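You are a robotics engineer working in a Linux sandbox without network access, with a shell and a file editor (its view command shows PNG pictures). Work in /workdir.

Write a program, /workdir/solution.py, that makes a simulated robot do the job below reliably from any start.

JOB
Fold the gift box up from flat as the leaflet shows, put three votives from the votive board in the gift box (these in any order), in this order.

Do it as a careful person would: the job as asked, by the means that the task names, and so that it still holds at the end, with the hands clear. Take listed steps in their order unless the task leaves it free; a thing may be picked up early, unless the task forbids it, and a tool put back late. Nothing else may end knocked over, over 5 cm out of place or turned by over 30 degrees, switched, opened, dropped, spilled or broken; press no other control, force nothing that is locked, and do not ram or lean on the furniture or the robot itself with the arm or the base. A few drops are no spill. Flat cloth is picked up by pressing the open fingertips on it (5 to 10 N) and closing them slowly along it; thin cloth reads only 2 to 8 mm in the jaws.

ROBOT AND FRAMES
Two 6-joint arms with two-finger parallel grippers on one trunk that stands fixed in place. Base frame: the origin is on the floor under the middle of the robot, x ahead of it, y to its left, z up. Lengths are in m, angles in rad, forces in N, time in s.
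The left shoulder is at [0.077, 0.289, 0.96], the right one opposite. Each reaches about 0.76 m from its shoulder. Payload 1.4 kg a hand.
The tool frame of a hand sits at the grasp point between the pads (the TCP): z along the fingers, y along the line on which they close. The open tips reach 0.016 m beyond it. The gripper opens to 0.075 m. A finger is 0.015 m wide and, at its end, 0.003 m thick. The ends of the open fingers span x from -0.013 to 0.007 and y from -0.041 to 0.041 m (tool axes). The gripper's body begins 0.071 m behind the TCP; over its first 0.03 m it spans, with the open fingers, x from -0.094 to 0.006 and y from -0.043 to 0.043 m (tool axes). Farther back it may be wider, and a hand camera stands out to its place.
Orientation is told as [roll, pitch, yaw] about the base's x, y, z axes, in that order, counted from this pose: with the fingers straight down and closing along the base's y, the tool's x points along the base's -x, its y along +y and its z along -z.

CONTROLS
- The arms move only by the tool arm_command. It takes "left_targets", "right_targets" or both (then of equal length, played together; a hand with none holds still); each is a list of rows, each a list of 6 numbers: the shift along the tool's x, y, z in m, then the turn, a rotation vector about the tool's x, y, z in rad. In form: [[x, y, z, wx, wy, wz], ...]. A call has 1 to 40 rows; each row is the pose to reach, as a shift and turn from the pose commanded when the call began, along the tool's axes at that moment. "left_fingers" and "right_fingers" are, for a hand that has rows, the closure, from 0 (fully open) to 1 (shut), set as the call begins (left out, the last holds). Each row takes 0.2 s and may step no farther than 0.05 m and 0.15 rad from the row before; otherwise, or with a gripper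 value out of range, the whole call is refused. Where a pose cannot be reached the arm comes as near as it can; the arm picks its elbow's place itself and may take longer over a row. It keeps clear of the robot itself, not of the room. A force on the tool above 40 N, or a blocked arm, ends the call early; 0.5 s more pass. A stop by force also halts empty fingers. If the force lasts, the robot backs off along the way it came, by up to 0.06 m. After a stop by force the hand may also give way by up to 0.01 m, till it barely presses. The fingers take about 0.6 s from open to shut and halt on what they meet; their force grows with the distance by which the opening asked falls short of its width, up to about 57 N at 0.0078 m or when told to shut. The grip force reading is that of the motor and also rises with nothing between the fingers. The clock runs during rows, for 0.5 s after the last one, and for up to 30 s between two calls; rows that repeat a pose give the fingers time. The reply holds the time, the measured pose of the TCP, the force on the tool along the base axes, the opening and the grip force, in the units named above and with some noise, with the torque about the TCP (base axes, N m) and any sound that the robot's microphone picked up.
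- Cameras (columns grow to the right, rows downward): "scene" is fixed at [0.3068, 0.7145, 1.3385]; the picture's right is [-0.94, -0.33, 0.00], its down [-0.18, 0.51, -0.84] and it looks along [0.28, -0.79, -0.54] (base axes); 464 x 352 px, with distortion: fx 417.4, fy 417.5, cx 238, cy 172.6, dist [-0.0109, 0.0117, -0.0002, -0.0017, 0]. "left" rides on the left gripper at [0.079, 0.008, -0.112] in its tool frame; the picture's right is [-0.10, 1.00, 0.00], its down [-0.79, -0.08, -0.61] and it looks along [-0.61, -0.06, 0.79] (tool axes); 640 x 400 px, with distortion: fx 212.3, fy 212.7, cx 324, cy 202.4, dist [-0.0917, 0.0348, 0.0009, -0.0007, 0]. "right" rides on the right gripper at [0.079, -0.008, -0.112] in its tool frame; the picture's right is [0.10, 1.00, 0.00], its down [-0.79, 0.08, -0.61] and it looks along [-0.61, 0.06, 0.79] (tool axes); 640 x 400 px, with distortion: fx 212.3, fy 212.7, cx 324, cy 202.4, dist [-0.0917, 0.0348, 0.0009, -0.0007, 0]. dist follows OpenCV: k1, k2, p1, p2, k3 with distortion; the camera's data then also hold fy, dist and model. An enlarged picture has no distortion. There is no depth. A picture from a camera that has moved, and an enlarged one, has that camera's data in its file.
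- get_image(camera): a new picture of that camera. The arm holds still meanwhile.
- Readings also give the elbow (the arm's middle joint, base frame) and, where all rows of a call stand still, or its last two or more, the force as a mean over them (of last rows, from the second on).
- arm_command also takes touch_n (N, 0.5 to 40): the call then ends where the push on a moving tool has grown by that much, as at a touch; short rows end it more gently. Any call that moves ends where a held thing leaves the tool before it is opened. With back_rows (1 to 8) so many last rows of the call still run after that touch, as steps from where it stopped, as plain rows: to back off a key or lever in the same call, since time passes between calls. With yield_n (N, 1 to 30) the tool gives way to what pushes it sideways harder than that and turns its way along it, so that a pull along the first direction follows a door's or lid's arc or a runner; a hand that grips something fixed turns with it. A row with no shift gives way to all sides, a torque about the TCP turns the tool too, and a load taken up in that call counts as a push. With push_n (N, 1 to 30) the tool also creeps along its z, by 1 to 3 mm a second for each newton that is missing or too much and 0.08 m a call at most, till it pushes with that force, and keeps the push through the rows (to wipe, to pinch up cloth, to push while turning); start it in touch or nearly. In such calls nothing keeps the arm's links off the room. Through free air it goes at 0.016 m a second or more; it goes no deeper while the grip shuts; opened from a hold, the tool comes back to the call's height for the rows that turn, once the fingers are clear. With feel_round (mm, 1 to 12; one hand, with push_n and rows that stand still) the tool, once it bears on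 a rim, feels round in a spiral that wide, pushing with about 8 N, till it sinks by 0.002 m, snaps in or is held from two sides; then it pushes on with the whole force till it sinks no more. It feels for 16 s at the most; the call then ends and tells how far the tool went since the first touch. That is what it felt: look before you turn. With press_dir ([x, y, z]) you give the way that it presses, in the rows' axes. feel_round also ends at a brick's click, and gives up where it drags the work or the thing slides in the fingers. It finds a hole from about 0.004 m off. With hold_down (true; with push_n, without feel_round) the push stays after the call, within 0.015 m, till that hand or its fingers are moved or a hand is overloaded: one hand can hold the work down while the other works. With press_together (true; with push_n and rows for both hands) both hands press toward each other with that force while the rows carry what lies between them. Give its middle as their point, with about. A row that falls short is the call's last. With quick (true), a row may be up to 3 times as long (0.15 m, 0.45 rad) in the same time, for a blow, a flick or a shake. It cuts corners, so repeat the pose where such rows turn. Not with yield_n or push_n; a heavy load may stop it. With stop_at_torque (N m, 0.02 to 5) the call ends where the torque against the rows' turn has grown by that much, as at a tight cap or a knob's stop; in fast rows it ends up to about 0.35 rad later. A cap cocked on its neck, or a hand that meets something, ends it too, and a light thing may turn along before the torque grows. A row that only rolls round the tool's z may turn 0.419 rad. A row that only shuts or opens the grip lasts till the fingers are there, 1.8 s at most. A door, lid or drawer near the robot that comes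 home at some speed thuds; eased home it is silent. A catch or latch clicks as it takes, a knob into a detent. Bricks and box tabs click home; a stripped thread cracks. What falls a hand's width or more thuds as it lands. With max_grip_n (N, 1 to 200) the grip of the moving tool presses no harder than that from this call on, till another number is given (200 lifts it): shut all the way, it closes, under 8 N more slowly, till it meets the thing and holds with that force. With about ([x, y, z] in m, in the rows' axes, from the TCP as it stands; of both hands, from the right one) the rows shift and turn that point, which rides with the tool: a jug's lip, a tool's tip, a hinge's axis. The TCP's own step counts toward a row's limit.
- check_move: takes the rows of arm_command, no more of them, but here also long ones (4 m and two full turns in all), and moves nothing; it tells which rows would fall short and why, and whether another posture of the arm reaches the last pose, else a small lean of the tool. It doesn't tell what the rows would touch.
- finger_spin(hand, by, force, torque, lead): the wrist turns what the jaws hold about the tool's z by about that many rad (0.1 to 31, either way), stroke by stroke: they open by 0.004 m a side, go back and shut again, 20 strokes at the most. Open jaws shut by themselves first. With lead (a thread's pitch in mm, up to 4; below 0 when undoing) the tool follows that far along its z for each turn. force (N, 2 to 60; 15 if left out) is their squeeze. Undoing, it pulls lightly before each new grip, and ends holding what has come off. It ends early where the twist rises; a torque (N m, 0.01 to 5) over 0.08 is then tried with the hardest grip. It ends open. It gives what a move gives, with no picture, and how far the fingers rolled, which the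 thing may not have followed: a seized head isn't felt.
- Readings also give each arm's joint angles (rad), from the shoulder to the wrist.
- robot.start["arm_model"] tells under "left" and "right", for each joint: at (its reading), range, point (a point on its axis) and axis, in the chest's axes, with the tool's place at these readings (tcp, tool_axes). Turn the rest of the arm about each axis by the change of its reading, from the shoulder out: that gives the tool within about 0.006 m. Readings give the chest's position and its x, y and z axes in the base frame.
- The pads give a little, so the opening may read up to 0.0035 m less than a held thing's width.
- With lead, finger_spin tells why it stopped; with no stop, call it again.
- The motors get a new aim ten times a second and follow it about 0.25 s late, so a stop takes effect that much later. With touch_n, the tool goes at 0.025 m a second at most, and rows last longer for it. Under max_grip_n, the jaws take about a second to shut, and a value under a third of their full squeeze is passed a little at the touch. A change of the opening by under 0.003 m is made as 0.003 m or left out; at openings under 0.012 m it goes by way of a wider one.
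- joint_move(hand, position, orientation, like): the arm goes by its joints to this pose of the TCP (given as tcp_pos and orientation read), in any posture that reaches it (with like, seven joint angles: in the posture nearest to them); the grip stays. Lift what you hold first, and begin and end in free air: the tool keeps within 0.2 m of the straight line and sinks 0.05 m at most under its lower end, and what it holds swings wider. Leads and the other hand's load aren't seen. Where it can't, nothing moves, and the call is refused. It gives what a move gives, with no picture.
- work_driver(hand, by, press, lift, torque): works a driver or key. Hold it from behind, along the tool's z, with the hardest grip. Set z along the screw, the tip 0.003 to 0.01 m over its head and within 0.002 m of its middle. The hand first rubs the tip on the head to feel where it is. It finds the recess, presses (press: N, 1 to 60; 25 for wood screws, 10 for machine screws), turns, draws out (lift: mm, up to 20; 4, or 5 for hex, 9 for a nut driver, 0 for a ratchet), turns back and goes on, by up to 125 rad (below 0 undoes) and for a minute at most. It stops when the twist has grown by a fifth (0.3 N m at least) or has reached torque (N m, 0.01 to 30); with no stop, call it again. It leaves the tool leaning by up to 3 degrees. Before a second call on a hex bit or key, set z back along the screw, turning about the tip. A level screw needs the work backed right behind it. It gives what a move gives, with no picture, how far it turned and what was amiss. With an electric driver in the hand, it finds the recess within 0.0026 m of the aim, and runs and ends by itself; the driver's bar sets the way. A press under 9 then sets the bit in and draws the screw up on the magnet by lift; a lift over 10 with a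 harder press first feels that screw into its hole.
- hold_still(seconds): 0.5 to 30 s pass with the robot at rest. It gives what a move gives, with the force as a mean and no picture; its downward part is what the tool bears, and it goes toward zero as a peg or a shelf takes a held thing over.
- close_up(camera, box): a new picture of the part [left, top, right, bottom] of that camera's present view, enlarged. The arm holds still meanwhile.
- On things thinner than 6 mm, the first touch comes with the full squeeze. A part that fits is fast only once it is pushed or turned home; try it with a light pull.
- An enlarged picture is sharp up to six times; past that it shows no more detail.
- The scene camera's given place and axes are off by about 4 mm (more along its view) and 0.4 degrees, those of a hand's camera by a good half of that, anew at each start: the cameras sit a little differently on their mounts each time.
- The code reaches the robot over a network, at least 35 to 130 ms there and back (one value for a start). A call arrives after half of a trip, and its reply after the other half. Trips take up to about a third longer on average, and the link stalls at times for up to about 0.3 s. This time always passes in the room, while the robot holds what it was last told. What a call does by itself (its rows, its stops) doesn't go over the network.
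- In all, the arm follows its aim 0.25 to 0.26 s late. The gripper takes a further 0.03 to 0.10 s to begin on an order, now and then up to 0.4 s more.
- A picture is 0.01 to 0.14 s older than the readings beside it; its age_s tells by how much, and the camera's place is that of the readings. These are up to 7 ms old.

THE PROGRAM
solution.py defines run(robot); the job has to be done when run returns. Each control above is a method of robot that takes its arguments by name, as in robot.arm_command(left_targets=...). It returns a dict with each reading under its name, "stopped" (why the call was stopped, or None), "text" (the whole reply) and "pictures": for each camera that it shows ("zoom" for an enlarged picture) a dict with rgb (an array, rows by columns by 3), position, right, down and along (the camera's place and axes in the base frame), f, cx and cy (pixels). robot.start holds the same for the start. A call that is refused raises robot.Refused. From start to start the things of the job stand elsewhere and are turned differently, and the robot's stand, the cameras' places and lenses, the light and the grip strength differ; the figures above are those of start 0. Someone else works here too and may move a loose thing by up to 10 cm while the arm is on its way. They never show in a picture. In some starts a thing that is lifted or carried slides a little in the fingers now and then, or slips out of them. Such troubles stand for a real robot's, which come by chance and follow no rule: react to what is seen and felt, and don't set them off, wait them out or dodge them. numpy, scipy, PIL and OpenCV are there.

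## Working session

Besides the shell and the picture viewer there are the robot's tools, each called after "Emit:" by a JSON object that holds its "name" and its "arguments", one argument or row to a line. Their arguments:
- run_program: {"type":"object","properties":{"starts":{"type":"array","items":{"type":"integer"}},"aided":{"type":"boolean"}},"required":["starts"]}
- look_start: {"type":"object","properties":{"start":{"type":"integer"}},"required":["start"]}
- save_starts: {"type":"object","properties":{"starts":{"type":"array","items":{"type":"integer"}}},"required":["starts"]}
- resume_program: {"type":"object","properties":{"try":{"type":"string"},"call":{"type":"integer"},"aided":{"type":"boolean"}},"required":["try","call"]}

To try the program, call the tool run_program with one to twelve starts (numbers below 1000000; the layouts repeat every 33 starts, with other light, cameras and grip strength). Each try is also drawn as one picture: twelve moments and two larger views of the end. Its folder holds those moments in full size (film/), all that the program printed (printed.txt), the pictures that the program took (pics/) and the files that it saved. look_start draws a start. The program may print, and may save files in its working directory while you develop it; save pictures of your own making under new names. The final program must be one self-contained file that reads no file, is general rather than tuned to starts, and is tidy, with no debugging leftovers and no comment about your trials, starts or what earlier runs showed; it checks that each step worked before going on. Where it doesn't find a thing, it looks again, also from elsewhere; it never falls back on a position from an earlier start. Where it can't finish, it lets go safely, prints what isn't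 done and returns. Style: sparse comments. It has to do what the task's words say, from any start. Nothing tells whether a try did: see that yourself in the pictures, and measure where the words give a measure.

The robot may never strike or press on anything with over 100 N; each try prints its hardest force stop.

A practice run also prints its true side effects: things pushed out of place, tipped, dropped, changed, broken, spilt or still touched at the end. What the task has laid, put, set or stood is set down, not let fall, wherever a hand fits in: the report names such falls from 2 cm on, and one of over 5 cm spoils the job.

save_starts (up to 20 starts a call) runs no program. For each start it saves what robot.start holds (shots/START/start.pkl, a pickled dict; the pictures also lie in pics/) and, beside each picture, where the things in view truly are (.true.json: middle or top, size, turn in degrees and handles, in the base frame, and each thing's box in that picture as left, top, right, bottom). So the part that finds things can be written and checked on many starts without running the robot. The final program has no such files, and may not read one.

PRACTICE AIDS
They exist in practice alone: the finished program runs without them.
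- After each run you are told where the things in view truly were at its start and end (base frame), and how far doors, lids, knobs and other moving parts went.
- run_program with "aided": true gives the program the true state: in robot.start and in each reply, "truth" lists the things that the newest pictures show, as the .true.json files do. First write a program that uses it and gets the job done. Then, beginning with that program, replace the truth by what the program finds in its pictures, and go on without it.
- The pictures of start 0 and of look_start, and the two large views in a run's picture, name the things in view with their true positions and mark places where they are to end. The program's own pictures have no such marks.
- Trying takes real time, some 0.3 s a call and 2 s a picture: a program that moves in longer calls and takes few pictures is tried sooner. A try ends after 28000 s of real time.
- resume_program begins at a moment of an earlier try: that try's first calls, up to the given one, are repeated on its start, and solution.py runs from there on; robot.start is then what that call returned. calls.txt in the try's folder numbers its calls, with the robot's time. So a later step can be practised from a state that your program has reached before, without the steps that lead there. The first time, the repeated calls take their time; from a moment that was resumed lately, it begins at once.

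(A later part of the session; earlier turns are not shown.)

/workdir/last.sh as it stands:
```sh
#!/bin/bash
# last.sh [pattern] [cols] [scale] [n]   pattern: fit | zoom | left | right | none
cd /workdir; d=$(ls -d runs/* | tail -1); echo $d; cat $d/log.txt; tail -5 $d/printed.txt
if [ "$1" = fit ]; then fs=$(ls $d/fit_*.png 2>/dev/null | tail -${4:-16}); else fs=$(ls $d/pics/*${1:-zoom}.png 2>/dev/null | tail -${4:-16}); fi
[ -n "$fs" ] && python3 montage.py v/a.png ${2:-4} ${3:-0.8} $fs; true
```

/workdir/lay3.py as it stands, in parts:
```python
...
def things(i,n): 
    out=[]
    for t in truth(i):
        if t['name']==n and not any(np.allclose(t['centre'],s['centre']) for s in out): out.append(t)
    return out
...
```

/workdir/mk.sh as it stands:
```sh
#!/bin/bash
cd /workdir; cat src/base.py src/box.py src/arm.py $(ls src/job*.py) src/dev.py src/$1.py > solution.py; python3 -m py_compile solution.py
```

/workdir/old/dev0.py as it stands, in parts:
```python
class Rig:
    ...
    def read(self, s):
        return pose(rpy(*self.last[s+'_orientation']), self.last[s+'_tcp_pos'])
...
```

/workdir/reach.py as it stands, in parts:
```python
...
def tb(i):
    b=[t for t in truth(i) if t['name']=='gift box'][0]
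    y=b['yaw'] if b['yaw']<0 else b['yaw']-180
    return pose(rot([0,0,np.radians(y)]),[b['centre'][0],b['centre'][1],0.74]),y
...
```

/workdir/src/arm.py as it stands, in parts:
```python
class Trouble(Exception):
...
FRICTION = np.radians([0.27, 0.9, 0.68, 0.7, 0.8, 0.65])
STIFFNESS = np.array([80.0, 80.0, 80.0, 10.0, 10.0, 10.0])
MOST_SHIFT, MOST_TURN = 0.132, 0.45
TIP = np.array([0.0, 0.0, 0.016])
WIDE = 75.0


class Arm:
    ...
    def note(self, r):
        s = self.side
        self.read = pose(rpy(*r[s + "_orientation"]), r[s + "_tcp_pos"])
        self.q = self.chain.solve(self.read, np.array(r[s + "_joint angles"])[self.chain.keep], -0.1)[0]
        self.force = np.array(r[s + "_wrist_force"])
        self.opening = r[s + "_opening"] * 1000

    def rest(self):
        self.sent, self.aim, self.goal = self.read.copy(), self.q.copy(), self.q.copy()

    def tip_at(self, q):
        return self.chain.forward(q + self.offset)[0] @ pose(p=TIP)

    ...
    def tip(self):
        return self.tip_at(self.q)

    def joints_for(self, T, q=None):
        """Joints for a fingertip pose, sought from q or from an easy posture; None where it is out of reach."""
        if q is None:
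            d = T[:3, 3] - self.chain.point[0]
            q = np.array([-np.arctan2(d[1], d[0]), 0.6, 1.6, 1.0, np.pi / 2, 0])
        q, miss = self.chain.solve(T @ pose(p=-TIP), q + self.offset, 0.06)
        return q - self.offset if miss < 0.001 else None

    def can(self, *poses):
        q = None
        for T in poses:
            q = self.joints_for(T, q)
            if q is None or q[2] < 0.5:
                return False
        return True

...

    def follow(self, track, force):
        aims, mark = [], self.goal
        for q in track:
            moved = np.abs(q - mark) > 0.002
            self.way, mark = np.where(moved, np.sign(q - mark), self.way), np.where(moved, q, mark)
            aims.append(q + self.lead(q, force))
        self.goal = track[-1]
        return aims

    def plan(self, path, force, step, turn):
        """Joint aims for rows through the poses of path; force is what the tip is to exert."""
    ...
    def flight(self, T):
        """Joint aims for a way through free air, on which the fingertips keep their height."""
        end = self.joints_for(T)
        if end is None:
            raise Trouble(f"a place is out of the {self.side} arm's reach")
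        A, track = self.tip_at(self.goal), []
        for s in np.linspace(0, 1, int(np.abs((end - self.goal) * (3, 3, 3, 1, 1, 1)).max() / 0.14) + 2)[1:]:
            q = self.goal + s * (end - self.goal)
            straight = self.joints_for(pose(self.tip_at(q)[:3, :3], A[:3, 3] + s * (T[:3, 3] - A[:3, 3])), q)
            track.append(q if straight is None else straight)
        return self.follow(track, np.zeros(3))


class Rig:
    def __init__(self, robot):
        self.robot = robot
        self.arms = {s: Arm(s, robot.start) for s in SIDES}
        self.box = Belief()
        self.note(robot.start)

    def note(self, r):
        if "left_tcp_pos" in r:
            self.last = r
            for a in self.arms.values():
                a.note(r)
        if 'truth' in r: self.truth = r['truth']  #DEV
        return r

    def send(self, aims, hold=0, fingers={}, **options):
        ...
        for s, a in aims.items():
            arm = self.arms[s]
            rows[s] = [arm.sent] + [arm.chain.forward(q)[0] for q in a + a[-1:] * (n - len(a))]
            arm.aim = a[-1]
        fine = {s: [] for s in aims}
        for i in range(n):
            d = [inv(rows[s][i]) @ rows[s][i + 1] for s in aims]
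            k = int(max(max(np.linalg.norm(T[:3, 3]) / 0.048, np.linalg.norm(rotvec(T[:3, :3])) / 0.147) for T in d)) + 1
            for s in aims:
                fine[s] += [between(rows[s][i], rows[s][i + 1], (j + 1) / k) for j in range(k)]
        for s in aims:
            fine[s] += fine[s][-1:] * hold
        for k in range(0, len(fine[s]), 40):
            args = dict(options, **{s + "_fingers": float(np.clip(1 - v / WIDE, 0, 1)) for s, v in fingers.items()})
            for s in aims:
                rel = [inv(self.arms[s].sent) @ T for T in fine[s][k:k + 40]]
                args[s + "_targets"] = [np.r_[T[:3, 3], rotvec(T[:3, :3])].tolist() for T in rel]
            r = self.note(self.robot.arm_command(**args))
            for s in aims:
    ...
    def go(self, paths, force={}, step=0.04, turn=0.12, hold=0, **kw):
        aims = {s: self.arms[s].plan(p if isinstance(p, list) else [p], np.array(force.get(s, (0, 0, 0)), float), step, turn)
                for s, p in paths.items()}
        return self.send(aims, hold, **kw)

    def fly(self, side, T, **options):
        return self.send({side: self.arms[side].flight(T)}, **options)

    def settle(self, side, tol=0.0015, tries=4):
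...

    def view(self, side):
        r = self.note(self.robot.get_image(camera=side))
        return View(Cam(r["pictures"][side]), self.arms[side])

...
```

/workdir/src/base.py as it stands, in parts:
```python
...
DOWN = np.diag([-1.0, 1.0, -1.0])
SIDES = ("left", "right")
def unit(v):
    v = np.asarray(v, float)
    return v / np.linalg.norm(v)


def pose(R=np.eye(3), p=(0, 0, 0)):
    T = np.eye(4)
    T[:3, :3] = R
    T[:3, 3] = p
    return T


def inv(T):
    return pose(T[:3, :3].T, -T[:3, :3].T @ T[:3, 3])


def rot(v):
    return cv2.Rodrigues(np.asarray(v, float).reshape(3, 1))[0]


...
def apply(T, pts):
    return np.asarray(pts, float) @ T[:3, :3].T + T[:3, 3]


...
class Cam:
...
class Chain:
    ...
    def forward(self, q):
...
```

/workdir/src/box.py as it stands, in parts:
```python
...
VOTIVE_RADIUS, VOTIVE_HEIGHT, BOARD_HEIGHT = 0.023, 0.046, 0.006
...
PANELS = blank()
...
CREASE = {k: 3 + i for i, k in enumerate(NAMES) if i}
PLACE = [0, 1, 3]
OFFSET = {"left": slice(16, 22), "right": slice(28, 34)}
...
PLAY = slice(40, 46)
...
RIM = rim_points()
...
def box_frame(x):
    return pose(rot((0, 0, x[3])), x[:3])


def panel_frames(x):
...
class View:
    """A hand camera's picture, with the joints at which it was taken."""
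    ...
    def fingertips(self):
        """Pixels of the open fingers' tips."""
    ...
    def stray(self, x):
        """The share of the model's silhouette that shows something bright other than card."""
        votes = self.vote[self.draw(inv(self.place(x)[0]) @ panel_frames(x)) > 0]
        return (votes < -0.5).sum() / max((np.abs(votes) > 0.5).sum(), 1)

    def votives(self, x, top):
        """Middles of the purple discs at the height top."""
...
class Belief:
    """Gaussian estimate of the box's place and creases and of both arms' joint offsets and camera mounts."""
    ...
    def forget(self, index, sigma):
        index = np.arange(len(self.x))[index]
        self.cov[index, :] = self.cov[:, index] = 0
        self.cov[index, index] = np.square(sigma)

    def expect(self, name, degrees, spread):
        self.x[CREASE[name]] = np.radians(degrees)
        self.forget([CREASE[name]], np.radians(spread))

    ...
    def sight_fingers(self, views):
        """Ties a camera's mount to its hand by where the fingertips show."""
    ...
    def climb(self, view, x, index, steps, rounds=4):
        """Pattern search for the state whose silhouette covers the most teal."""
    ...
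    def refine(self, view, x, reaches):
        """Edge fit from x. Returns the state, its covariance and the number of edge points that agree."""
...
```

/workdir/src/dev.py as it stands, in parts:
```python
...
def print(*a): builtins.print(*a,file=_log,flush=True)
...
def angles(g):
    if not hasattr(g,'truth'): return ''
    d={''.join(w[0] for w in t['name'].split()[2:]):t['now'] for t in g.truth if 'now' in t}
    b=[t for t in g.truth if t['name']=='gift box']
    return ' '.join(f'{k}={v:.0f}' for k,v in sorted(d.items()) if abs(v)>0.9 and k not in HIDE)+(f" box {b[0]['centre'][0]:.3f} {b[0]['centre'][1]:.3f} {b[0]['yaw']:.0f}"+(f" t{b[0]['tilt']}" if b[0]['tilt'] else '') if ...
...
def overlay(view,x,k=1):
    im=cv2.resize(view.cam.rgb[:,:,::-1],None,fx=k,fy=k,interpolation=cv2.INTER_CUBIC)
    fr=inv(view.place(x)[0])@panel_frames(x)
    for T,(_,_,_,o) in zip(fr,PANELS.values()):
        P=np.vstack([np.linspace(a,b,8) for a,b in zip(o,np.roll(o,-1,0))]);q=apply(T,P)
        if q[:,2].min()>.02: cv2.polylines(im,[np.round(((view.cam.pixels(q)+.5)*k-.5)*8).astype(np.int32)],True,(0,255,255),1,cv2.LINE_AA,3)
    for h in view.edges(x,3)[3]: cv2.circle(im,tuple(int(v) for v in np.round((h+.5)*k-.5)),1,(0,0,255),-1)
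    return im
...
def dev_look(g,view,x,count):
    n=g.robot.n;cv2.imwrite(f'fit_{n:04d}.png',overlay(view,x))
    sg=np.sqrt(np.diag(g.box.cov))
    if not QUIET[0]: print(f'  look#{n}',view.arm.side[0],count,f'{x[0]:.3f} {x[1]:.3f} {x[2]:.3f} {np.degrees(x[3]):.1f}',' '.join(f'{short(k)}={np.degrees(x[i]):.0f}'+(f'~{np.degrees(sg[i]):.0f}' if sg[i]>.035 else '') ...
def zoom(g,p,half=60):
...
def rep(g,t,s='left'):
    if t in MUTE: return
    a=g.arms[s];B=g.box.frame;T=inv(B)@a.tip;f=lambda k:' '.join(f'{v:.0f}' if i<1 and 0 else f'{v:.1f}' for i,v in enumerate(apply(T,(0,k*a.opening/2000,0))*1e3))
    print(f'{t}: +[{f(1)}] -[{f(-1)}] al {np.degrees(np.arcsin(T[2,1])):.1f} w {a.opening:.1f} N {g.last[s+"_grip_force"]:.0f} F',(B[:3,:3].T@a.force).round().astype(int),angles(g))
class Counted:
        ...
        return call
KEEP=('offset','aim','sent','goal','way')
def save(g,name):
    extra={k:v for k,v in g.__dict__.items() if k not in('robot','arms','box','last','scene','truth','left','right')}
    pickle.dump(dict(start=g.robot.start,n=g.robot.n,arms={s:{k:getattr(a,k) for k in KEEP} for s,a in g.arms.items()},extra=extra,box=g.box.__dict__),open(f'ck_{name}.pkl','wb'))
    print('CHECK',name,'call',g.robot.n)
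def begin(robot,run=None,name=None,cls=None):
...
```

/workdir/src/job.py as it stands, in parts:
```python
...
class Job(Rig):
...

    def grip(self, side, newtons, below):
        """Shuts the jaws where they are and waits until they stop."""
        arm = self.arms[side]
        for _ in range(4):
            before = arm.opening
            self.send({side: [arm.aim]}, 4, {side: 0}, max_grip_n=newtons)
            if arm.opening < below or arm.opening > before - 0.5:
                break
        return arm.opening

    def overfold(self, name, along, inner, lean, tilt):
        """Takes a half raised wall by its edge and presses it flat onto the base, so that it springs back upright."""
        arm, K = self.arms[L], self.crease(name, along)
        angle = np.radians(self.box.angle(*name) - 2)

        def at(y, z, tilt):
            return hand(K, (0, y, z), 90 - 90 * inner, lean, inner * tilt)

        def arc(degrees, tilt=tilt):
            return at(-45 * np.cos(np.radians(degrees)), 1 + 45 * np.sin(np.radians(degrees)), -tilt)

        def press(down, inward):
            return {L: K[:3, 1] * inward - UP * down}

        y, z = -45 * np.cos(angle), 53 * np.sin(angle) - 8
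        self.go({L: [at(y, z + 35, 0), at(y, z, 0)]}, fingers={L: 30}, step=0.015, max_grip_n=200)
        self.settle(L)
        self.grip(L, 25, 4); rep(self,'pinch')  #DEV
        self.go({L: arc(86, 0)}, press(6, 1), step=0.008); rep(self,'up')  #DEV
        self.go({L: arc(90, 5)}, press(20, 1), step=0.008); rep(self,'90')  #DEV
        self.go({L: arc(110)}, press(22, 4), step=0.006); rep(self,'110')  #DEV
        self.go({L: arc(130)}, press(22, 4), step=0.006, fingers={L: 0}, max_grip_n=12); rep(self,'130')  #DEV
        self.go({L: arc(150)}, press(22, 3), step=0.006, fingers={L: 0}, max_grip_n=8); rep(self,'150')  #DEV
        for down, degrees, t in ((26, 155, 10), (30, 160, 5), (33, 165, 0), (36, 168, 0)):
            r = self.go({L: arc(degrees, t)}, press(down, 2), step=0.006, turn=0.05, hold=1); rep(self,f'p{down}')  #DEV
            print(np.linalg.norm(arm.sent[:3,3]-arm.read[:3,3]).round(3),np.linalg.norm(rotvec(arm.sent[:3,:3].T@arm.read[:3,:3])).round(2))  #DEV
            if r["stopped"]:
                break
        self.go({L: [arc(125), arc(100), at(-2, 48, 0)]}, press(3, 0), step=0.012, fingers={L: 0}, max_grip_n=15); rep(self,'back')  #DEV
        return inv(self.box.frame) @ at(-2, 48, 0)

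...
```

```bash
cd /workdir; python3 - <<'E'
s=open('src/arm.py').read()
a=s.index('    def can(self, *poses):');b=s.index('    def follow(self')
s=s[:a]+'''    def ease(self, *poses):
        """The least bend of the elbow over the poses; 0 if one is out of reach."""
        q, least = None, np.pi
        for T in poses:
            q = self.joints_for(T, q)
            if q is None:
                return 0.0
            least = min(least, q[2])
        return least

    def eased(self, T, bend=0.75):
        """T, leaned away from the shoulder just enough to be reached with a bent elbow."""
        axis = np.cross(unit((T[:3, 3] - self.chain.point[0]) * (1, 1, 0)), UP)
        leaned = [pose(rot(axis * a) @ T[:3, :3], T[:3, 3]) for a in np.radians(np.arange(0, 45, 3))]
        return next((T for T in leaned if self.ease(T) > bend), leaned[-1])

    def give(self, q, force):
        """How far the joints yield to the force, and which share of that the arm takes without stopping."""
        T, axes, points = self.chain.forward(q + self.offset)
        at = TIP + (force[3:] if len(force) > 3 else 0)
        give = np.cross(axes, apply(T, at) - points) @ force[:3] / STIFFNESS
        lead = give + FRICTION * self.way
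        shift, turn = np.linalg.norm(lead @ np.cross(axes, T[:3, 3] - points)), np.linalg.norm(lead @ axes)
        return give, min(MOST_SHIFT / (shift + 1e-6), MOST_TURN / (turn + 1e-6))

    def strength(self, T, force):
        q = self.joints_for(T)
        return 0.0 if q is None or q[2] < 0.5 else self.give(q, force)[1]

    def lead(self, q, force):
        """How far the aim has to lie beyond q to overcome friction and exert the force."""
        give, share = self.give(q, force)
        return give * min(share, 1) + FRICTION * self.way

'''+s[b:]
s=s.replace('''WIDE = 75.0
''','''WIDE = 75.0
UP = np.array([0.0, 0.0, 1.0])
''')
s=s.replace('''        """Joint aims for a way through free air, on which the fingertips keep their height."""''','''        """Joint aims for a low arc through free air."""''')
s=s.replace('''        A, track = self.tip_at(self.goal), []
        for s in np.linspace(0, 1, int(np.abs((end - self.goal) * (3, 3, 3, 1, 1, 1)).max() / 0.14) + 2)[1:]:
            q = self.goal + s * (end - self.goal)
            straight = self.joints_for(pose(self.tip_at(q)[:3, :3], A[:3, 3] + s * (T[:3, 3] - A[:3, 3])), q)
''','''        start, track = self.tip_at(self.goal)[:3, 3], []
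        way = T[:3, 3] - start
        rise = min(0.2 * np.linalg.norm(way[:2]), 0.04)
        for s in np.linspace(0, 1, int(np.abs((end - self.goal) * (3, 3, 3, 1, 1, 1)).max() / 0.14) + 2)[1:]:
            q = self.goal + s * (end - self.goal)
            straight = self.joints_for(pose(self.tip_at(q)[:3, :3], start + s * way + UP * rise * np.sin(np.pi * s)), q)
''')
s=s.replace('''        self.sent, self.aim, self.goal = self.read.copy(), self.q.copy(), self.q.copy()
''','''        self.sent, self.aim, self.goal = self.read.copy(), self.q.copy(), self.q.copy()
        self.seated = False
''')
s=s.replace('''        self.box = Belief()
        self.note(robot.start)''','''        self.box = Belief()
        self.clicks = 0
        self.note(robot.start)''')
s=s.replace('''                a.note(r)
        if 'truth\'''','''                a.note(r)
        self.clicks += sum(line.count("click") for line in r.get("text", "").splitlines() if line.startswith("heard"))
        if 'truth\'''')
s=s.replace('''                for s in aims:
                    self.arms[s].rest()
''','''                for arm in self.arms.values():
                    arm.rest()
''')
s=s.replace('''    def fly(self, side, T, **options):
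''','''    def seat(self, side):
        """In free air: tells the robot the pose that the rows count from, which a stop leaves uncertain."""
        arm, r = self.arms[side], self.last
        arm.rest()
        self.note(self.robot.joint_move(hand=side, position=r[side + "_tcp_pos"], orientation=r[side + "_orientation"],
                                        like=r[side + "_joint angles"]))
        arm.seated = True

    def fly(self, side, T, **options):
        if not self.arms[side].seated:
            self.seat(side)
''')
a=s.index('    def view(self, side):')
s=s[:a]+'''    def grip(self, side, newtons, below):
        """Shuts the jaws where they are and waits until they stop."""
        arm = self.arms[side]
        for _ in range(4):
            before = arm.opening
            self.send({side: [arm.aim]}, 4, {side: 0}, max_grip_n=newtons)
            if arm.opening < below or arm.opening > before - 0.5:
                break
        return arm.opening

    def release(self, side, opening, rise):
        """Eases off, opens the jaws and lifts the hand."""
        arm = self.arms[side]
        self.go({side: arm.tip})
        self.send({side: [arm.aim]}, 2, {side: opening}, max_grip_n=200)
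        self.go({side: arm.eased(pose(p=UP * rise) @ arm.tip_at(arm.goal), 0.4)}, step=0.02)

    def view(self, side):
        r = self.note(self.robot.get_image(camera=side))
        return View(Cam(r["pictures"][side]), self.arms[side])

    def look(self, side, view=None):
        """Updates the belief from a picture; tells whether the box was recognised in it."""
        view, box = view or self.view(side), self.box
        box.x[PLAY] = 0
        box.forget(PLAY, 0.003)
        before = box.cov.copy()
        x, cov, count = box.fit(view)
        if count < 30 or view.stray(x) > 0.07:
            dev_look(self, view, x, -count)  #DEV
            box.forget(PLACE, (0.06, 0.06, 0.3))
            x, cov, count = box.fit(view)
        dev_look(self, view, x, count)  #DEV
        if count < 30 or view.stray(x) > 0.07:
            box.cov = before
            return False
        box.x, box.cov = x, cov
        for s, arm in self.arms.items():
            arm.offset = x[OFFSET[s]] + x[PLAY] * (s == side)
        return True
'''
open('src/arm.py','w').write(s)
s=open('src/box.py').read()
s+='''
    def fit(self, view):
        """The best edge fit from several guesses at what is in doubt."""
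        sigma = np.sqrt(np.diag(self.cov))
        loose = [i for i in PLACE + list(CREASE.values()) if sigma[i] > (0.008 if i < 2 else 0.1)]
        doubts = [i for i in PLACE[:2] if sigma[i] > 0.04] + [i for i in [max(CREASE.values(), key=sigma.item)] if sigma[i] > 0.15]
        starts = [self.x] + [self.x + k * sigma[i] * np.eye(len(sigma))[i] for i in doubts for k in (-1.3, 1.3)]
        reaches = (24, 14, 8, 4, 3) if sigma[OFFSET[view.arm.side]].min() > 0.015 else (10, 6, 4, 3)
        starts = [self.climb(view, x, loose, sigma[loose].clip(0, 0.2))[0] for x in starts]
        return max((self.refine(view, x, reaches) for x in starts), key=lambda f: f[2])
'''
open('src/box.py','w').write(s)
E
cat > src/job1.py <<'E'


L, R = SIDES
WORLD = np.eye(4)
PARK = {L: (300, 420, 980), R: (300, -340, 980)}
STAND_X = 0.175


def hand(frame, p, head, lean=0, tilt=0):
    """Fingertip pose at p (mm). The fingers' bulge faces head; they point that way by lean, to its left by tilt."""
    a = np.radians([head, tilt, lean])
    return frame @ pose(rot((0, 0, a[0])) @ rot((a[1], 0, 0)) @ rot((0, -a[2], 0)) @ DOWN, np.array(p) / 1000)


def by_finger(T, finger, opening):
    """The hand's pose that puts one finger's tip (1 or -1 along the tool's y) at T."""
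    return T @ pose(p=(0, -finger * opening / 2000, 0))


def crease(frame, name, along=0):
    """Frame on the table under a crease: x along it, y toward the box's middle."""
    _, at, axis, _ = PANELS[name]
    return frame @ pose(np.c_[-axis, np.cross(axis, UP), UP], at * (1, 1, 0) - axis * along / 1000)


def bearing(v):
    return np.degrees(np.arctan2(v[1], v[0]))


class Bench(Rig):
    """Finds the things on the table and moves the box about between them."""

    def park(self, side):
        self.fly(side, hand(WORLD, PARK[side], 0))

    def framed(self, place):
        return box_frame((place[0], place[1], self.box.x[2], place[2]))

    def outline(self, place):
        x = self.box.x.copy()
        x[PLACE] = place
        frames, points = panel_frames(x)[RIM[0][::3]], RIM[1][::3]
        return (np.einsum("nij,nj->ni", frames[:, :3, :3], points) + frames[:, :3, 3])[:, :2]

    def sight(self, side, *stands):
        """Looks at the box from the first of the stands (in its frame) that shows it, else from above."""
        arm = self.arms[side]
        for stand in stands + (((-20, -30, 190), 90 if side == L else 150, 10), ((20, -60, 240), 120, 15)):
            T = arm.eased(hand(self.box.frame, *stand))
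            if arm.ease(T):
                self.fly(side, T)
                if self.look(side):
                    return
        raise Trouble("the box is not where it was")

    def calibrate(self, side, stands):
        arm, views = self.arms[side], []
        for stand in stands:
            self.fly(side, arm.eased(hand(self.box.frame, *stand)), fingers={side: WIDE}, max_grip_n=200)
            views.append(self.view(side))
            if not self.look(side, views[-1]):
                self.sight(side)
        self.box.sight_fingers(views)

    def find_blank(self):
        box = self.box
        for stand in (None, ((330, 150, 1030), 0, 5), ((330, 0, 1030), 10, 10), ((330, 300, 1030), -10, 10)):
            if stand:
                self.fly(L, hand(WORLD, *stand))
            view, found = self.view(L), []
            for y in (0.0, 0.15, 0.3):
                for yaw in np.radians((-120, -90, -60)):
                    x = np.r_[0.46, y, 0.74, yaw, box.x[4:]]
                    found.append(box.climb(view, x, PLACE, (0.04, 0.04, 0.2), 2))
            box.x = max(found, key=lambda f: f[1])[0]
            box.x[3] = box.x[3] % np.pi - np.pi
            box.forget(PLACE, (0.03, 0.03, 0.11))
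            if self.look(L, view):
                return
        raise Trouble("no flat box in sight")

    def spot_votives(self, side):
        view = self.view(side)
        found = view.votives(self.box.x, self.box.x[2] + BOARD_HEIGHT + VOTIVE_HEIGHT)
        dev_votives(self, found)  #DEV
        return found

    def find_board(self):
        arm, shoulder = self.arms[L], self.arms[L].chain.point[0]
        aim = self.box.x[:2] - (0, 0.33)
        for swing, short in ((0, 0.17), (12, 0.12), (-12, 0.12), (0, 0.06)):
            head = bearing(aim - shoulder[:2]) + swing
            reach = min(np.linalg.norm(aim - shoulder[:2]) - short, 0.52)
            p = shoulder[:2] + reach * np.array([np.cos(np.radians(head)), np.sin(np.radians(head))])
            self.fly(L, arm.eased(hand(WORLD, np.r_[p * 1000, 1000], head, 30)))
            found = self.spot_votives(L)
            if len(found) >= 3:
                self.votives = found
                self.board = np.array(found)
                return
            aim = np.mean(found, 0) if found else aim
        raise Trouble("three votives are not in sight")

    def survey(self):
        self.park(R)
        self.find_blank()
        self.calibrate(L, (((-40, -40, 170), 80, 15), ((-50, -50, 110), 20, 15), ((-20, -50, 90), 130, 15), ((-50, -40, 60), 40, 0)))
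        # The table is known to be there, and free, only about as far as the blank lay.
        outline = self.outline(self.box.x[PLACE])
        self.front, self.left = outline[:, 0].min(), outline[:, 1].max() + 0.012
        self.back = max(outline[:, 0].max() + 0.01, self.box.x[0] + 0.165)
        self.find_board()

    def clear_place(self, place, support=0.075):
        """The nearest place, at the same yaw, where the box is on the table and touches nothing."""
        shifts = np.dstack(np.mgrid[-0.08:0.16:0.005, -0.2:0.2:0.008]).reshape(-1, 2)
        points = self.outline(place) + shifts[:, None]
        along = np.linalg.svd(self.board - self.board.mean(0))[2]
        near = np.min([np.abs((points - p) @ along.T).max(2).min(1) for p in self.board], 0)
        x, y = points[..., 0], points[..., 1]
        cramps = (self.front + support - place[0] - shifts[:, 0], STAND_X - x.min(1), x.max(1) - self.back,
                  0.6 * (y.max(1) - self.left), 0.058 - near)
        cost = 12 * np.maximum(cramps, 0).sum(0) + np.linalg.norm(shifts * (1.5, 1), axis=1)
        return place + np.r_[shifts[cost.argmin()], 0]

    def near_place(self, y, yaw, support=0.075):
        return self.clear_place(np.array([max(self.front + support, 0.37), y, np.radians(yaw)]), support)

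    def is_at(self, place, slack=1.0):
        miss = self.box.x[PLACE] - place
        return np.linalg.norm(miss[:2]) < 0.014 * slack and abs(miss[2]) < 0.09 * slack

    def drag(self, place):
        """Slides the flat blank by the fingertips."""
        arm, box = self.arms[L], self.box
        for _ in range(4):
            shift = np.r_[place[:2] - box.x[:2], 0]
            if np.linalg.norm(shift) < 0.014:
                return
            T = arm.eased(hand(box.frame, (0, 0, 2), 90))
            self.fly(L, pose(p=UP * 0.04) @ T, fingers={L: 0}, max_grip_n=10)
            self.go({L: T}, step=0.01)
            self.go({L: T}, {L: -7 * UP})
            self.go({L: pose(p=shift) @ T}, {L: 3 * unit(shift) - 7 * UP}, step=0.008); rep(self,'dragged')  #DEV
            box.x[:2] += 0.85 * (arm.tip - T)[:2, 3]
            box.forget(PLACE, (0.02, 0.02, 0.12))
            self.release(L, WIDE, 0.05)
            self.sight(L, ((-40, -40, 110), 60, 10))

    def carry(self, side, place, support=0.075):
        """Slides the box to place by a long wall, with a new hold wherever the arm's reach ends."""
        arm, box = self.arms[side], self.box
        for _ in range(7):
            if self.is_at(place):
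                return
            way = place - box.x[PLACE]
            count = int(max(np.linalg.norm(way[:2]) / 0.03, abs(way[2]) / 0.2)) + 1
            route = [self.clear_place(box.x[PLACE] + way * (i + 1) / count, support) for i in range(count - 1)] + [place]
            frames = [box.frame] + [self.framed(p) for p in route]

            def steps(hold):
                q = arm.joints_for(pose(p=UP * 0.05) @ frames[0] @ hold)
                for i, frame in enumerate(frames):
                    q = None if q is None else arm.joints_for(frame @ hold, q)
                    if q is None or q[2] < 0.62:
                        return i - 1
                return count

            holds = [(s, hand(WORLD, (u, s * 57.5, 36), head, lean)) for lean in (3, 18, -15, 32) for u in (0, -55, 55)
                     for s in (-1, 1) if box.angle("wall", s) > 60 for head in (0, 180)]
            reaches = [steps(hold) for _, hold in holds]
            (s, hold), count = holds[np.argmax(reaches)], max(reaches)
            print('carry',s,hold[:3,3].round(3),hold[:3,2].round(2),count,len(route),np.round(route[count-1],3))  #DEV
            if count < 1:
                raise Trouble("the box is out of reach")
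            T = box.frame @ pose(p=(0, s * 0.04 * np.cos(np.radians(box.angle("wall", s))), 0)) @ hold
            self.fly(side, pose(p=UP * 0.05) @ T, fingers={side: 34}, max_grip_n=200)
            self.go({side: T}, step=0.015)
            self.settle(side, 0.003, 2)
            if 0.8 < self.grip(side, 20, 4) < 6:
                self.go({side: [frame @ hold for frame in frames[1:count + 1]]}, step=0.015, turn=0.08)
                self.settle(side, 0.004, 2)
                self.place_by(side, hold, route[count - 1][2])
            rep(self,'carried',side)  #DEV
            self.release(side, 34, 0.06)
            if not self.look(side):
                self.sight(side)
        if not self.is_at(place, 2):
            raise Trouble("the box does not follow the hand")

    def place_by(self, side, hold, yaw):
        """Takes the box's place from the hand that holds it."""
        T = self.arms[side].tip @ inv(hold)
        turn = (np.arctan2(T[1, 0], T[0, 0]) - yaw + np.pi) % (2 * np.pi) - np.pi
        self.box.x[PLACE] = T[0, 3], T[1, 3], yaw + turn
        self.box.forget(PLACE, (0.01, 0.01, 0.07))
E
cat > src/job2.py <<'E'


class Walls(Bench):
    """Raises the long walls with one hand."""
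    ROLL = 27

    def finger_in(self, frame, finger):
        arm = self.arms[L]
        return apply(inv(frame) @ arm.tip, (0, finger * arm.opening / 2000, 0)) * 1000

    def stance(self, frame, s, folding):
        """How much of the needed force the arm has for a wall, with the crease frame and the lean that give it."""
        arm, found = self.arms[L], []
        for lean in (3, -6, 10, 18):
            for u in (-40, -65, -85, 0, 40):
                K = crease(frame, ("wall", s), -s * u)
                if folding:
                    poses = [hand(K, (0, y, z), 90 + 90 * s, lean, s * t) for y, z, t in ((-28, 70, 0), (15, 45, 15), (42, 20, 12))]
                    force = -25 * UP
                else:
                    poses = [by_finger(hand(K, (0, 16, 3), 90 + 90 * s, lean, s * t), -s, 68) for t in (-3, self.ROLL + 3)]
                    force = np.r_[K[:3, 1] * 3.5 - UP * 28, 0, -s * 0.04, 0]
                found.append((min(arm.strength(T, force) for T in poses), K, lean))
                if found[-1][0] > 1.12:
                    return found[-1]
        return max(found, key=lambda f: f[0])

    def stroke(self, s):
        """One finger holds the card down inside the crease, the other takes the wall's edge; the hand rolls over."""
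        arm, box, inner, roll = self.arms[L], self.box, -s, self.ROLL
        share, K, lean = self.stance(box.frame, s, False)
        if not share:
            raise Trouble("a long wall is out of reach")
        angle = np.radians(box.angle("wall", s))
        edge, height = 53 * np.cos(angle), 53 * np.sin(angle)
        opening = min(WIDE - 0.5, edge + 24)
        y = min(18, opening - edge - 3.5)

        def at(y, z, tilt, opening):
            return by_finger(hand(K, (0, y, z), 90 + 90 * s, lean, inner * tilt), inner, opening)

        def press(down, inward, share):
            return {L: np.r_[K[:3, 1] * inward - UP * down, 0, inner * (share - 0.5) * arm.opening / 1000, 0]}

        above, before = 14 + max(height, 0), box.frame
        self.fly(L, at(y, above + 25, 3, opening), fingers={L: opening}, max_grip_n=200)
        self.go({L: at(y, above, 3, opening)}, step=0.02)
        if not self.look(L) or np.linalg.norm((box.frame - before)[:3, 3]) > 0.015:
            return
        K = box.frame @ inv(before) @ K
        self.go({L: at(y, 8, 3, opening)}, step=0.01)
        self.settle(L, 0.001); rep(self,'hover')  #DEV
        self.go({L: at(y, -1, 3, opening)}, step=0.003)
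        z = self.finger_in(K, inner)[2]
        self.go({L: at(y, z, 3, opening)}, press(28, 2, 0.85)); rep(self,'press')  #DEV
        self.go({L: at(y, z, 3, y + edge)}, press(28, 4, 0.85), fingers={L: 0}, max_grip_n=12, hold=4); rep(self,'shut')  #DEV
        y = self.finger_in(K, inner)[1]
        for tilt, turn in ((roll / 2, 0.04), (roll, 0.025)):
            self.go({L: at(y, z, -tilt, arm.opening - 1.5)}, press(28, 3.5, 1.1), turn=turn); rep(self,f'roll{tilt:.0f}')  #DEV
        for _ in range(4 if angle > 0.43 else 0):
            width = arm.opening
            y = self.finger_in(K, inner)[1]
            self.go({L: at(y, z, -roll, max(width - 10, 2))}, press(18, 3, 1.0), fingers={L: 0}, max_grip_n=20); rep(self,'close')  #DEV
            if not 25 < arm.opening < width - 1:
                break
        y = self.finger_in(K, inner)[1]
        self.go({L: at(y, z, -roll, WIDE)}, press(20, -1, 1.0), fingers={L: WIDE}, step=0.015, max_grip_n=200); rep(self,'open')  #DEV
        y = self.finger_in(K, inner)[1]
        self.go({L: at(y, z, -roll, WIDE)}, press(3, -1, 1.0))
        self.go({L: [at(y, z + 12, -roll, WIDE), at(y + 5, 75, -3, WIDE)]}, step=0.03); rep(self,'off')  #DEV
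        box.forget(PLACE, (0.012, 0.012, 0.06))
        box.expect(("wall", s), min(np.degrees(angle) + 15, 60), 15)

    def overfold(self, s, newtons):
        """Takes a half raised wall by its edge and presses it down onto the base, so that it springs back upright."""
        arm, box = self.arms[L], self.box
        share, K, lean = self.stance(box.frame, s, True)
        if not share:
            raise Trouble("a long wall is out of reach")
        angle = np.radians(box.angle("wall", s) - 2)

        def at(y, z, tilt=0):
            return hand(K, (0, y, z), 90 + 90 * s, lean, s * tilt)

        def arc(degrees, tilt=15):
            return at(-45 * np.cos(np.radians(degrees)), 1 + 45 * np.sin(np.radians(degrees)), tilt)

        def press(down, inward):
            return {L: K[:3, 1] * inward - UP * down}

        y, z = -45 * np.cos(angle), 53 * np.sin(angle) - 8
        self.fly(L, at(y, z + 35), fingers={L: 30}, max_grip_n=200)
        self.go({L: at(y, z)}, step=0.015)
        self.settle(L)
        self.grip(L, 25, 4); rep(self,'pinch')  #DEV
        self.go({L: arc(86, 0)}, press(6, 1), step=0.008); rep(self,'up')  #DEV
        self.go({L: arc(90, 5)}, press(20, 1), step=0.008); rep(self,'90')  #DEV
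        self.go({L: arc(110)}, press(22, 4), step=0.006); rep(self,'110')  #DEV
        self.go({L: arc(130)}, press(22, 4), step=0.006, fingers={L: 0}, max_grip_n=12); rep(self,'130')  #DEV
        self.go({L: arc(150)}, press(22, 3), step=0.006, fingers={L: 0}, max_grip_n=8); rep(self,'150')  #DEV
        for down, degrees, tilt in ((26, 155, 10), (29, 160, 5), (31, 165, 0)):
            if down > newtons or self.last["stopped"] or arm.opening < 4:
                break
            self.go({L: arc(degrees, tilt)}, press(down, 2), step=0.006, turn=0.05, hold=1); rep(self,f'p{down}')  #DEV
        self.go({L: [arc(125), arc(100), at(-2, 48)]}, press(3, 0), step=0.012, fingers={L: 0}, max_grip_n=15); rep(self,'back')  #DEV
        box.forget(PLACE, (0.015, 0.015, 0.11))
        box.expect(("wall", s), 86, 10)
        for e in (-1, 1):
            box.expect(("ear", s, e), -25, 12)
        self.release(L, 35, 0.04)

    def wall_place(self, s):
        """Where the box is to lie for raising a long wall."""
        place = self.box.x[PLACE]
        if s < 0:
            places = [place] + [self.near_place(place[1] + dy, np.degrees(place[2])) for dy in (0, 0.03)]
        else:
            places = [self.near_place(place[1] + dy, yaw, 0.065) for yaw in (-50, -42) for dy in (0, -0.05)]
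        return max(places, key=lambda p: min(1.08, *(self.stance(self.framed(p), s, folding)[0] for folding in (False, True))))

    def raise_wall(self, s):
        box, folds = self.box, 0
        place = self.wall_place(s)
        for _ in range(14):
            angle = box.angle("wall", s)
            if folds and (angle > 82 or folds > 1 and angle > 70):
                return
            if s > 0 and not self.is_at(place, 1.8):
                self.carry(L, place, 0.065)
            elif s < 0 and angle < 45 and np.linalg.norm(box.x[:2] - place[:2]) > 0.025:
                self.drag(place)
            if angle > 45:
                self.overfold(s, 28 + 3 * (s > 0 or folds))
                folds += 1
            else:
                self.stroke(s)
            self.sight(L, ((-70, s * 65, 85), 5, 10), ((-50, s * 40, 110), 30, 10))
            state(self, f'wall{s}')  #DEV
        raise Trouble("a long wall does not stay up")
E
cat > src/job3.py <<'E'


END = ("outer", -1)


class Ends(Walls):
    """Closes the box's left end with the left hand while the right one holds the box."""

    def end_stance(self, frame):
        """How easily both arms work at this place, with the left hand's lean and the right hand's hold."""
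        K, closed = crease(frame, END, 15), self.box.angle("outer", 1) > 45
        spots = ((165, 75, 30), (98, 5, 30), (0, 90, 30), (-22, 19, 0))
        left = [(min(self.arms[L].ease(*[hand(K, (0, -r, z), 180, lean, -t) for r, z, t in spots]), 1.0) - 0.012 * lean, lean)
                for lean in (0, 8, 16)]
        right = []
        for u, z, lean in ((45, 18, 25), (45, 18, 33), (55, 24, 40), (45, 30, 48)) + (() if closed else ((75, 20, 42),)):
            hold = hand(WORLD, (u, -57, z), 180, lean)
            bend = self.arms[R].ease(frame @ hold, pose(p=UP * 0.06) @ frame @ hold)
            cramp = min(self.room(frame @ hold, 32) - 0.005, 0)
            right.append((min(bend, 1.0) - 0.005 * lean + 30 * cramp, (u, z, lean)))
        ear = min(self.arms[L].ease(self.arms[L].eased(self.ear_pose(frame, 1, -10), 0.6)), 1.0) - self.arms[L].ease(self.ear_pose(frame, 1, -10)) * 0
        ear = min(self.arms[L].ease(self.ear_pose(frame, 1, -10)), 0.8)
        left, right = max(left), max(right)
        return left[0] + right[0] + 0.4 * ear, left[1], right[1]

    def end_place(self):
        places = [self.near_place(y, yaw, 0.058 if yaw > -80 else 0.07) for yaw in (-88, -78, -68) for y in (0.16, 0.1, 0.04)]
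        return max(places, key=lambda p: self.end_stance(self.framed(p))[0] - 0.3 * max(self.outline(p)[:, 1].max() - self.left + 0.05, 0))

    def room(self, T, opening, frame=None, spare=None):
        """How clear a hand stays of the table, of the votives but spare and, if its frame is given, of the box."""
        points = [(x, y * (opening / 2 + thick), -h) for h, thick in ((0, 2), (15, 5), (30, 7), (45, 13), (60, 20), (85, 31))
                  for x in (5, -5 - 0.9 * h) for y in (-1, 1)]
        points = apply(T, np.array(points + [(81, 0, -136)]) / 1000)
        height = points[:, 2] - self.box.x[2]
        gaps = [height] + [np.maximum(np.linalg.norm(points[:, :2] - p, axis=1) - VOTIVE_RADIUS, height - VOTIVE_HEIGHT - BOARD_HEIGHT)
                           for p in self.votives if p is not spare]
        if frame is not None:
            beyond = (np.abs(apply(inv(frame), points)[:, :2]) - (0.099, 0.0565)).max(1)
            gaps.append(np.maximum(np.abs(beyond) - 0.004, height - 0.057))
        gaps = np.min(gaps, 0)
        return min(gaps[:-1].min(), gaps[-1] - 0.024)

    def hold(self, u, z, lean):
        """The right hand takes the front wall and presses the box to the table."""
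        arm, box = self.arms[R], self.box

        def at(z):
            return hand(box.frame, (u, -57 - min(z, 50) * np.cos(np.radians(box.angle("wall", -1))), z), 180, lean)

        self.fly(R, arm.eased(at(95), 0.5), fingers={R: 32}, max_grip_n=200)
        if not self.look(R):
            raise Trouble("the box is not where it was")
        self.go({R: [at(62), at(z)]}, step=0.015)
        self.settle(R, 0.002)
        if not 0.8 < self.grip(R, 30, 4) < 6:
            raise Trouble("the right hand missed the wall")
        self.held = arm.tip
        self.bear_down()
        self.anchor = box.x[:2] - arm.tip[:2, 3]; rep(self,'held',R)  #DEV

    def bear_down(self):
        self.send({R: [q for share in (0.25, 0.5, 0.75, 1) for q in self.arms[R].plan([self.held], share * -20 * UP, 1, 1)]})

    def push(self, path, force, step=0.008, **options):
        """The left hand pushes along path while the right one leans against it."""
        aims = self.arms[L].plan(path, force, step, 0.08)
        return self.send({L: aims, R: self.arms[R].plan([self.held], -20 * UP - 0.6 * force * (1, 1, 0), 1, 1)}, **options)

    def ear_pose(self, frame, s, degrees, z=14, gap=0):
        """Shut fingers behind an ear that stands at that angle, with their tip leading."""
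        c, n = np.cos(np.radians(degrees)), np.sin(np.radians(degrees))
        out, onward = np.array([-c, -s * n, 0]), np.array([n, -s * c, 0])
        head = 180 if s < 0 else np.clip(90 + degrees, 60, 180)
        lead = 0.28 if s < 0 else np.interp(degrees, (45, 120), (0.1, 0.28))
        T = hand(WORLD, (-99.8, s * 56.5, z) + 40 * out - (4 + gap) * onward, head)
        return frame @ pose(rot(np.cross(onward, UP) * lead) @ T[:3, :3], T[:3, 3])

    def tuck_ear(self, s):
        arm, box, name = self.arms[L], self.box, ("ear", s, -1)

        def at(*spot):
            return arm.eased(self.ear_pose(box.frame, s, *spot), 0.55)

        start = box.angle(*name)
        self.fly(L, at(start, 85, 18), fingers={L: 0}, max_grip_n=10)
        self.go({L: at(start, 14, 18)}, step=0.015)
        for stop in (0, 45, 90, 130, 165):
            if stop > start:
                a = np.radians(stop)
                force = box.frame[:3, :3] @ (np.sin(a), -s * np.cos(a), 0) * (1.5 + stop / 80) + UP * 0.5
                self.push([at(a) for a in np.arange(stop, start, -15)[::-1]], force); rep(self,f'ear{stop}')  #DEV
                start = stop
        self.go({L: [at(135), at(100, 16, 6), at(80, 30, 8), at(80, 80, 8)]}, step=0.02)
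        box.expect(name, 88, 3)

    def square_back_wall(self):
        arm, B = self.arms[L], self.box.frame

        def at(v, z):
            return arm.eased(hand(B, (-70, v, z), 90), 0.6)

        self.fly(L, at(88, 85))
        self.go({L: at(84, 42)}, step=0.015)
        self.push([at(61, 42)], -3 * B[:3, 1]); rep(self,'squared')  #DEV
        self.go({L: [at(80, 44), at(80, 85)]}, step=0.02)
        self.box.expect(("wall", 1), 90, 3)
        self.box.expect(("wall", -1), 90, 3)

    def at_end(self, r, z, tilt, opening, finger):
        """Puts the outer (1) or the inner finger (-1) r mm outside the end's crease; the fingers point inward by tilt."""
        return by_finger(hand(crease(self.box.frame, END, 15), (0, -r, z), 180, self.lean, -tilt), finger, opening)

    def inward(self, inward, down):
        return self.box.frame[:3, 0] * inward - UP * down

    def raise_flap(self):
        """The box is lifted so that a finger gets under the flap, which it then swings up."""
        box, at = self.box, self.at_end
        self.fly(L, at(130, 70, 30, 70, 1), fingers={L: 70}, max_grip_n=200)
        pivot = pose(box.frame[:3, :3], self.held[:3, 3])
        self.go({R: self.held})
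        self.go({R: pose(p=UP * 0.033) @ pivot @ pose(rot((0, 0.075, 0))) @ inv(pivot) @ self.held}, step=0.012)
        self.settle(R, 0.003, 2); rep(self,'lifted',R)  #DEV
        self.go({L: [at(r, z, 30, 70, 1) for r, z in ((124, 25), (112, 5), (98, 5))]}, step=0.01)
        self.settle(L); rep(self,'under')  #DEV
        self.go({R: self.held}, step=0.008)
        self.bear_down(); rep(self,'landed',R)  #DEV
        box.x[:2] = self.arms[R].tip[:2, 3] + self.anchor
        arc = ((95, 22), (87, 38), (73, 53), (56, 68), (38, 80), (18, 88), (0, 90))
        self.push([at(r, z, 30, 70, 1) for r, z in arc], self.inward(0.5, -1)); rep(self,'raised')  #DEV
        self.push([at(r, z, 30, 70, 1) for r, z in ((40, 90), (90, 90), (150, 85))], np.zeros(3), 0.02)
        box.expect(END, 48, 15)
        box.forget(PLACE, (0.005, 0.005, 0.04))
        self.look(L); rep(self,'off')  #DEV
        self.anchor = box.x[:2] - self.arms[R].tip[:2, 3]

    def roll_flap(self):
        """The inner finger rolls the flap over the ears; then the jaws squeeze the double wall flat."""
        arm, at = self.arms[L], self.at_end
        self.go({L: [at(115, 105, 30, 44, -1), at(90, 66, 30, 44, -1)]}, fingers={L: 44}, step=0.02, max_grip_n=200)
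        self.push([at(r, z, 30, 44, -1) for r, z in ((58, 62), (38, 73), (18, 75), (3, 75))], self.inward(1.5, -1)); rep(self,'upright')  #DEV
        for degrees, newtons in ((5, 5), (15, 7), (30, 7), (45, 7), (60, 8), (75, 8), (90, 9), (100, 9)):
            c, n = np.cos(np.radians(degrees + 2)), np.sin(np.radians(degrees + 2))
            self.push([at(-21 * n, 54.5 + 21 * c, 28, 44, -1)], self.inward(max(newtons * c, 2.5), newtons * n)); rep(self,f'c2_{degrees}')  #DEV
        for z, tilt, opening, down in ((47, 18, 36, 8), (44, 8, 29, 8), (36, 5, 27, 6), (27, 3, 26, 5), (18, 0, 24, 4)):
            self.push([at(-22, z, tilt, opening, -1)], self.inward(1.5, down), fingers={L: opening}, max_grip_n=200); rep(self,f'c3_{z}')  #DEV
        return self.squeeze()

    def squeeze(self):
        """Returns where the middle of the squeezed double wall is, in mm inside the crease."""
        arm = self.arms[L]
        self.grip(L, 35, 10); rep(self,'squeezed')  #DEV
        self.push([self.at_end(-3.5, 20, 0, 0, 1)], np.zeros(3)); rep(self,'centred')  #DEV
        middle, width = self.finger_in(crease(self.box.frame, END), 0)[1], arm.opening
        self.release(L, 28, 0.065)
        if width > 14:
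            raise Trouble("an end wall does not roll over")
        return middle

    def click_home(self, middle, along):
        arm, K = self.arms[L], crease(self.box.frame, END, along)

        def at(z):
            return arm.eased(hand(K, (0, middle, z), 90), 0.7)

        self.fly(L, at(78), fingers={L: 0}, max_grip_n=10)
        self.settle(L)
        self.go({L: at(56)}, step=0.005)
        for newtons in (8, 15, 22):
            self.push([at(56)], -newtons * UP, hold=1); rep(self,f'top{newtons}')  #DEV
        self.push([at(56)], np.zeros(3))
        self.go({L: at(90)}, step=0.015)

    def close_end(self):
        box = self.box
        self.carry(L, self.end_place(), 0.06)
        self.sight(L, ((-130, -20, 110), 90, 5))
        _, self.lean, hold = self.end_stance(box.frame); print('end stance',self.lean,hold)  #DEV
        self.park(L)
        if box.cov[OFFSET[R], OFFSET[R]].trace() > 0.003:
            self.calibrate(R, (((170, -40, 150), 140, 25), ((120, -10, 110), 160, 35), ((70, -10, 85), 175, 35)))
        self.hold(*hold); state(self,'held')  #DEV
        for s in (-1, 1):
            self.tuck_ear(s)
        self.square_back_wall(); state(self,'ears')  #DEV
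        self.clicks = 0
        for _ in range(3):
            if box.angle(*END) < 25:
                self.raise_flap()
        if box.angle(*END) < 25:
            raise Trouble("an end flap stays down")
        state(self,'flap')  #DEV
        middle = self.roll_flap(); state(self,'rolled')  #DEV
        for along in (0, 28, -28):
            if self.clicks < 2:
                self.click_home(middle, along)
        if self.clicks < 2:
            raise Trouble("an end wall does not click home")
        for name, degrees in ((END, 90), (("top", -1), 90), (("inner", -1), 90), (("wall", -1), 90), (("wall", 1), 90)):
            box.expect(name, degrees, 1)
        self.park(L)
        self.release(R, 32, 0.08)
        self.park(R); state(self,'end')  #DEV
E
cat > src/job4.py <<'E'


class Job(Ends):
    def fill(self):
        pass
E
python3 - <<'E'
s=open('/workdir/src/dev.py').read()
s=s.replace("g.robot.n;cv2.imwrite(f'fit_{n:04d}.png',overlay(view,x))","g.robot.n;cv2.imwrite(f'fit_{n:04d}'+'x'*(count<0)+'.jpg',overlay(view,x))")
s=s.replace("view.arm.side[0],count,f'","view.arm.side[0],count,f's{view.stray(x):.2f} ")
s=s.replace("print(f'{t}: +[","print(f'   {t}: +[")
s+='''
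def dev_votives(g,found):
    T=np.array([t['centre'][:2] for t in getattr(g,'truth',[]) if t['name']=='votive']).reshape(-1,2)
    print('  votives',' '.join(str((p*1e3).round().astype(int))+(str(((p-T[np.linalg.norm(T-p,axis=1).argmin()])*1e3).round().astype(int)) if len(T) else '') for p in found))
COUNT={}
def state(g,name):
    COUNT[name]=COUNT.get(name,0)+1;name=f'{name}_{COUNT[name]}'
    save(g,name,True);print(f'> {name} #{g.robot.n} clicks {g.clicks}',angles(g))
'''
s=s.replace("def save(g,name):","def save(g,name,quiet=False):").replace("    print('CHECK',name,'call',g.robot.n)","    if not quiet: print('CHECK',name,'call',g.robot.n)")
s=s.replace("KEEP=('offset','aim','sent','goal','way')","KEEP=('offset','aim','sent','goal','way','seated')")
open('/workdir/src/dev.py','w').write(s)
s=open('/workdir/src/job3.py').read()
s=s.replace("        ear = min(self.arms[L].ease(self.arms[L].eased(self.ear_pose(frame, 1, -10), 0.6)), 1.0) - self.arms[L].ease(self.ear_pose(frame, 1, -10)) * 0\n","")
open('/workdir/src/job3.py','w').write(s)
E
sed -i 's/fit_\*.png/fit_*.jpg/' last.sh
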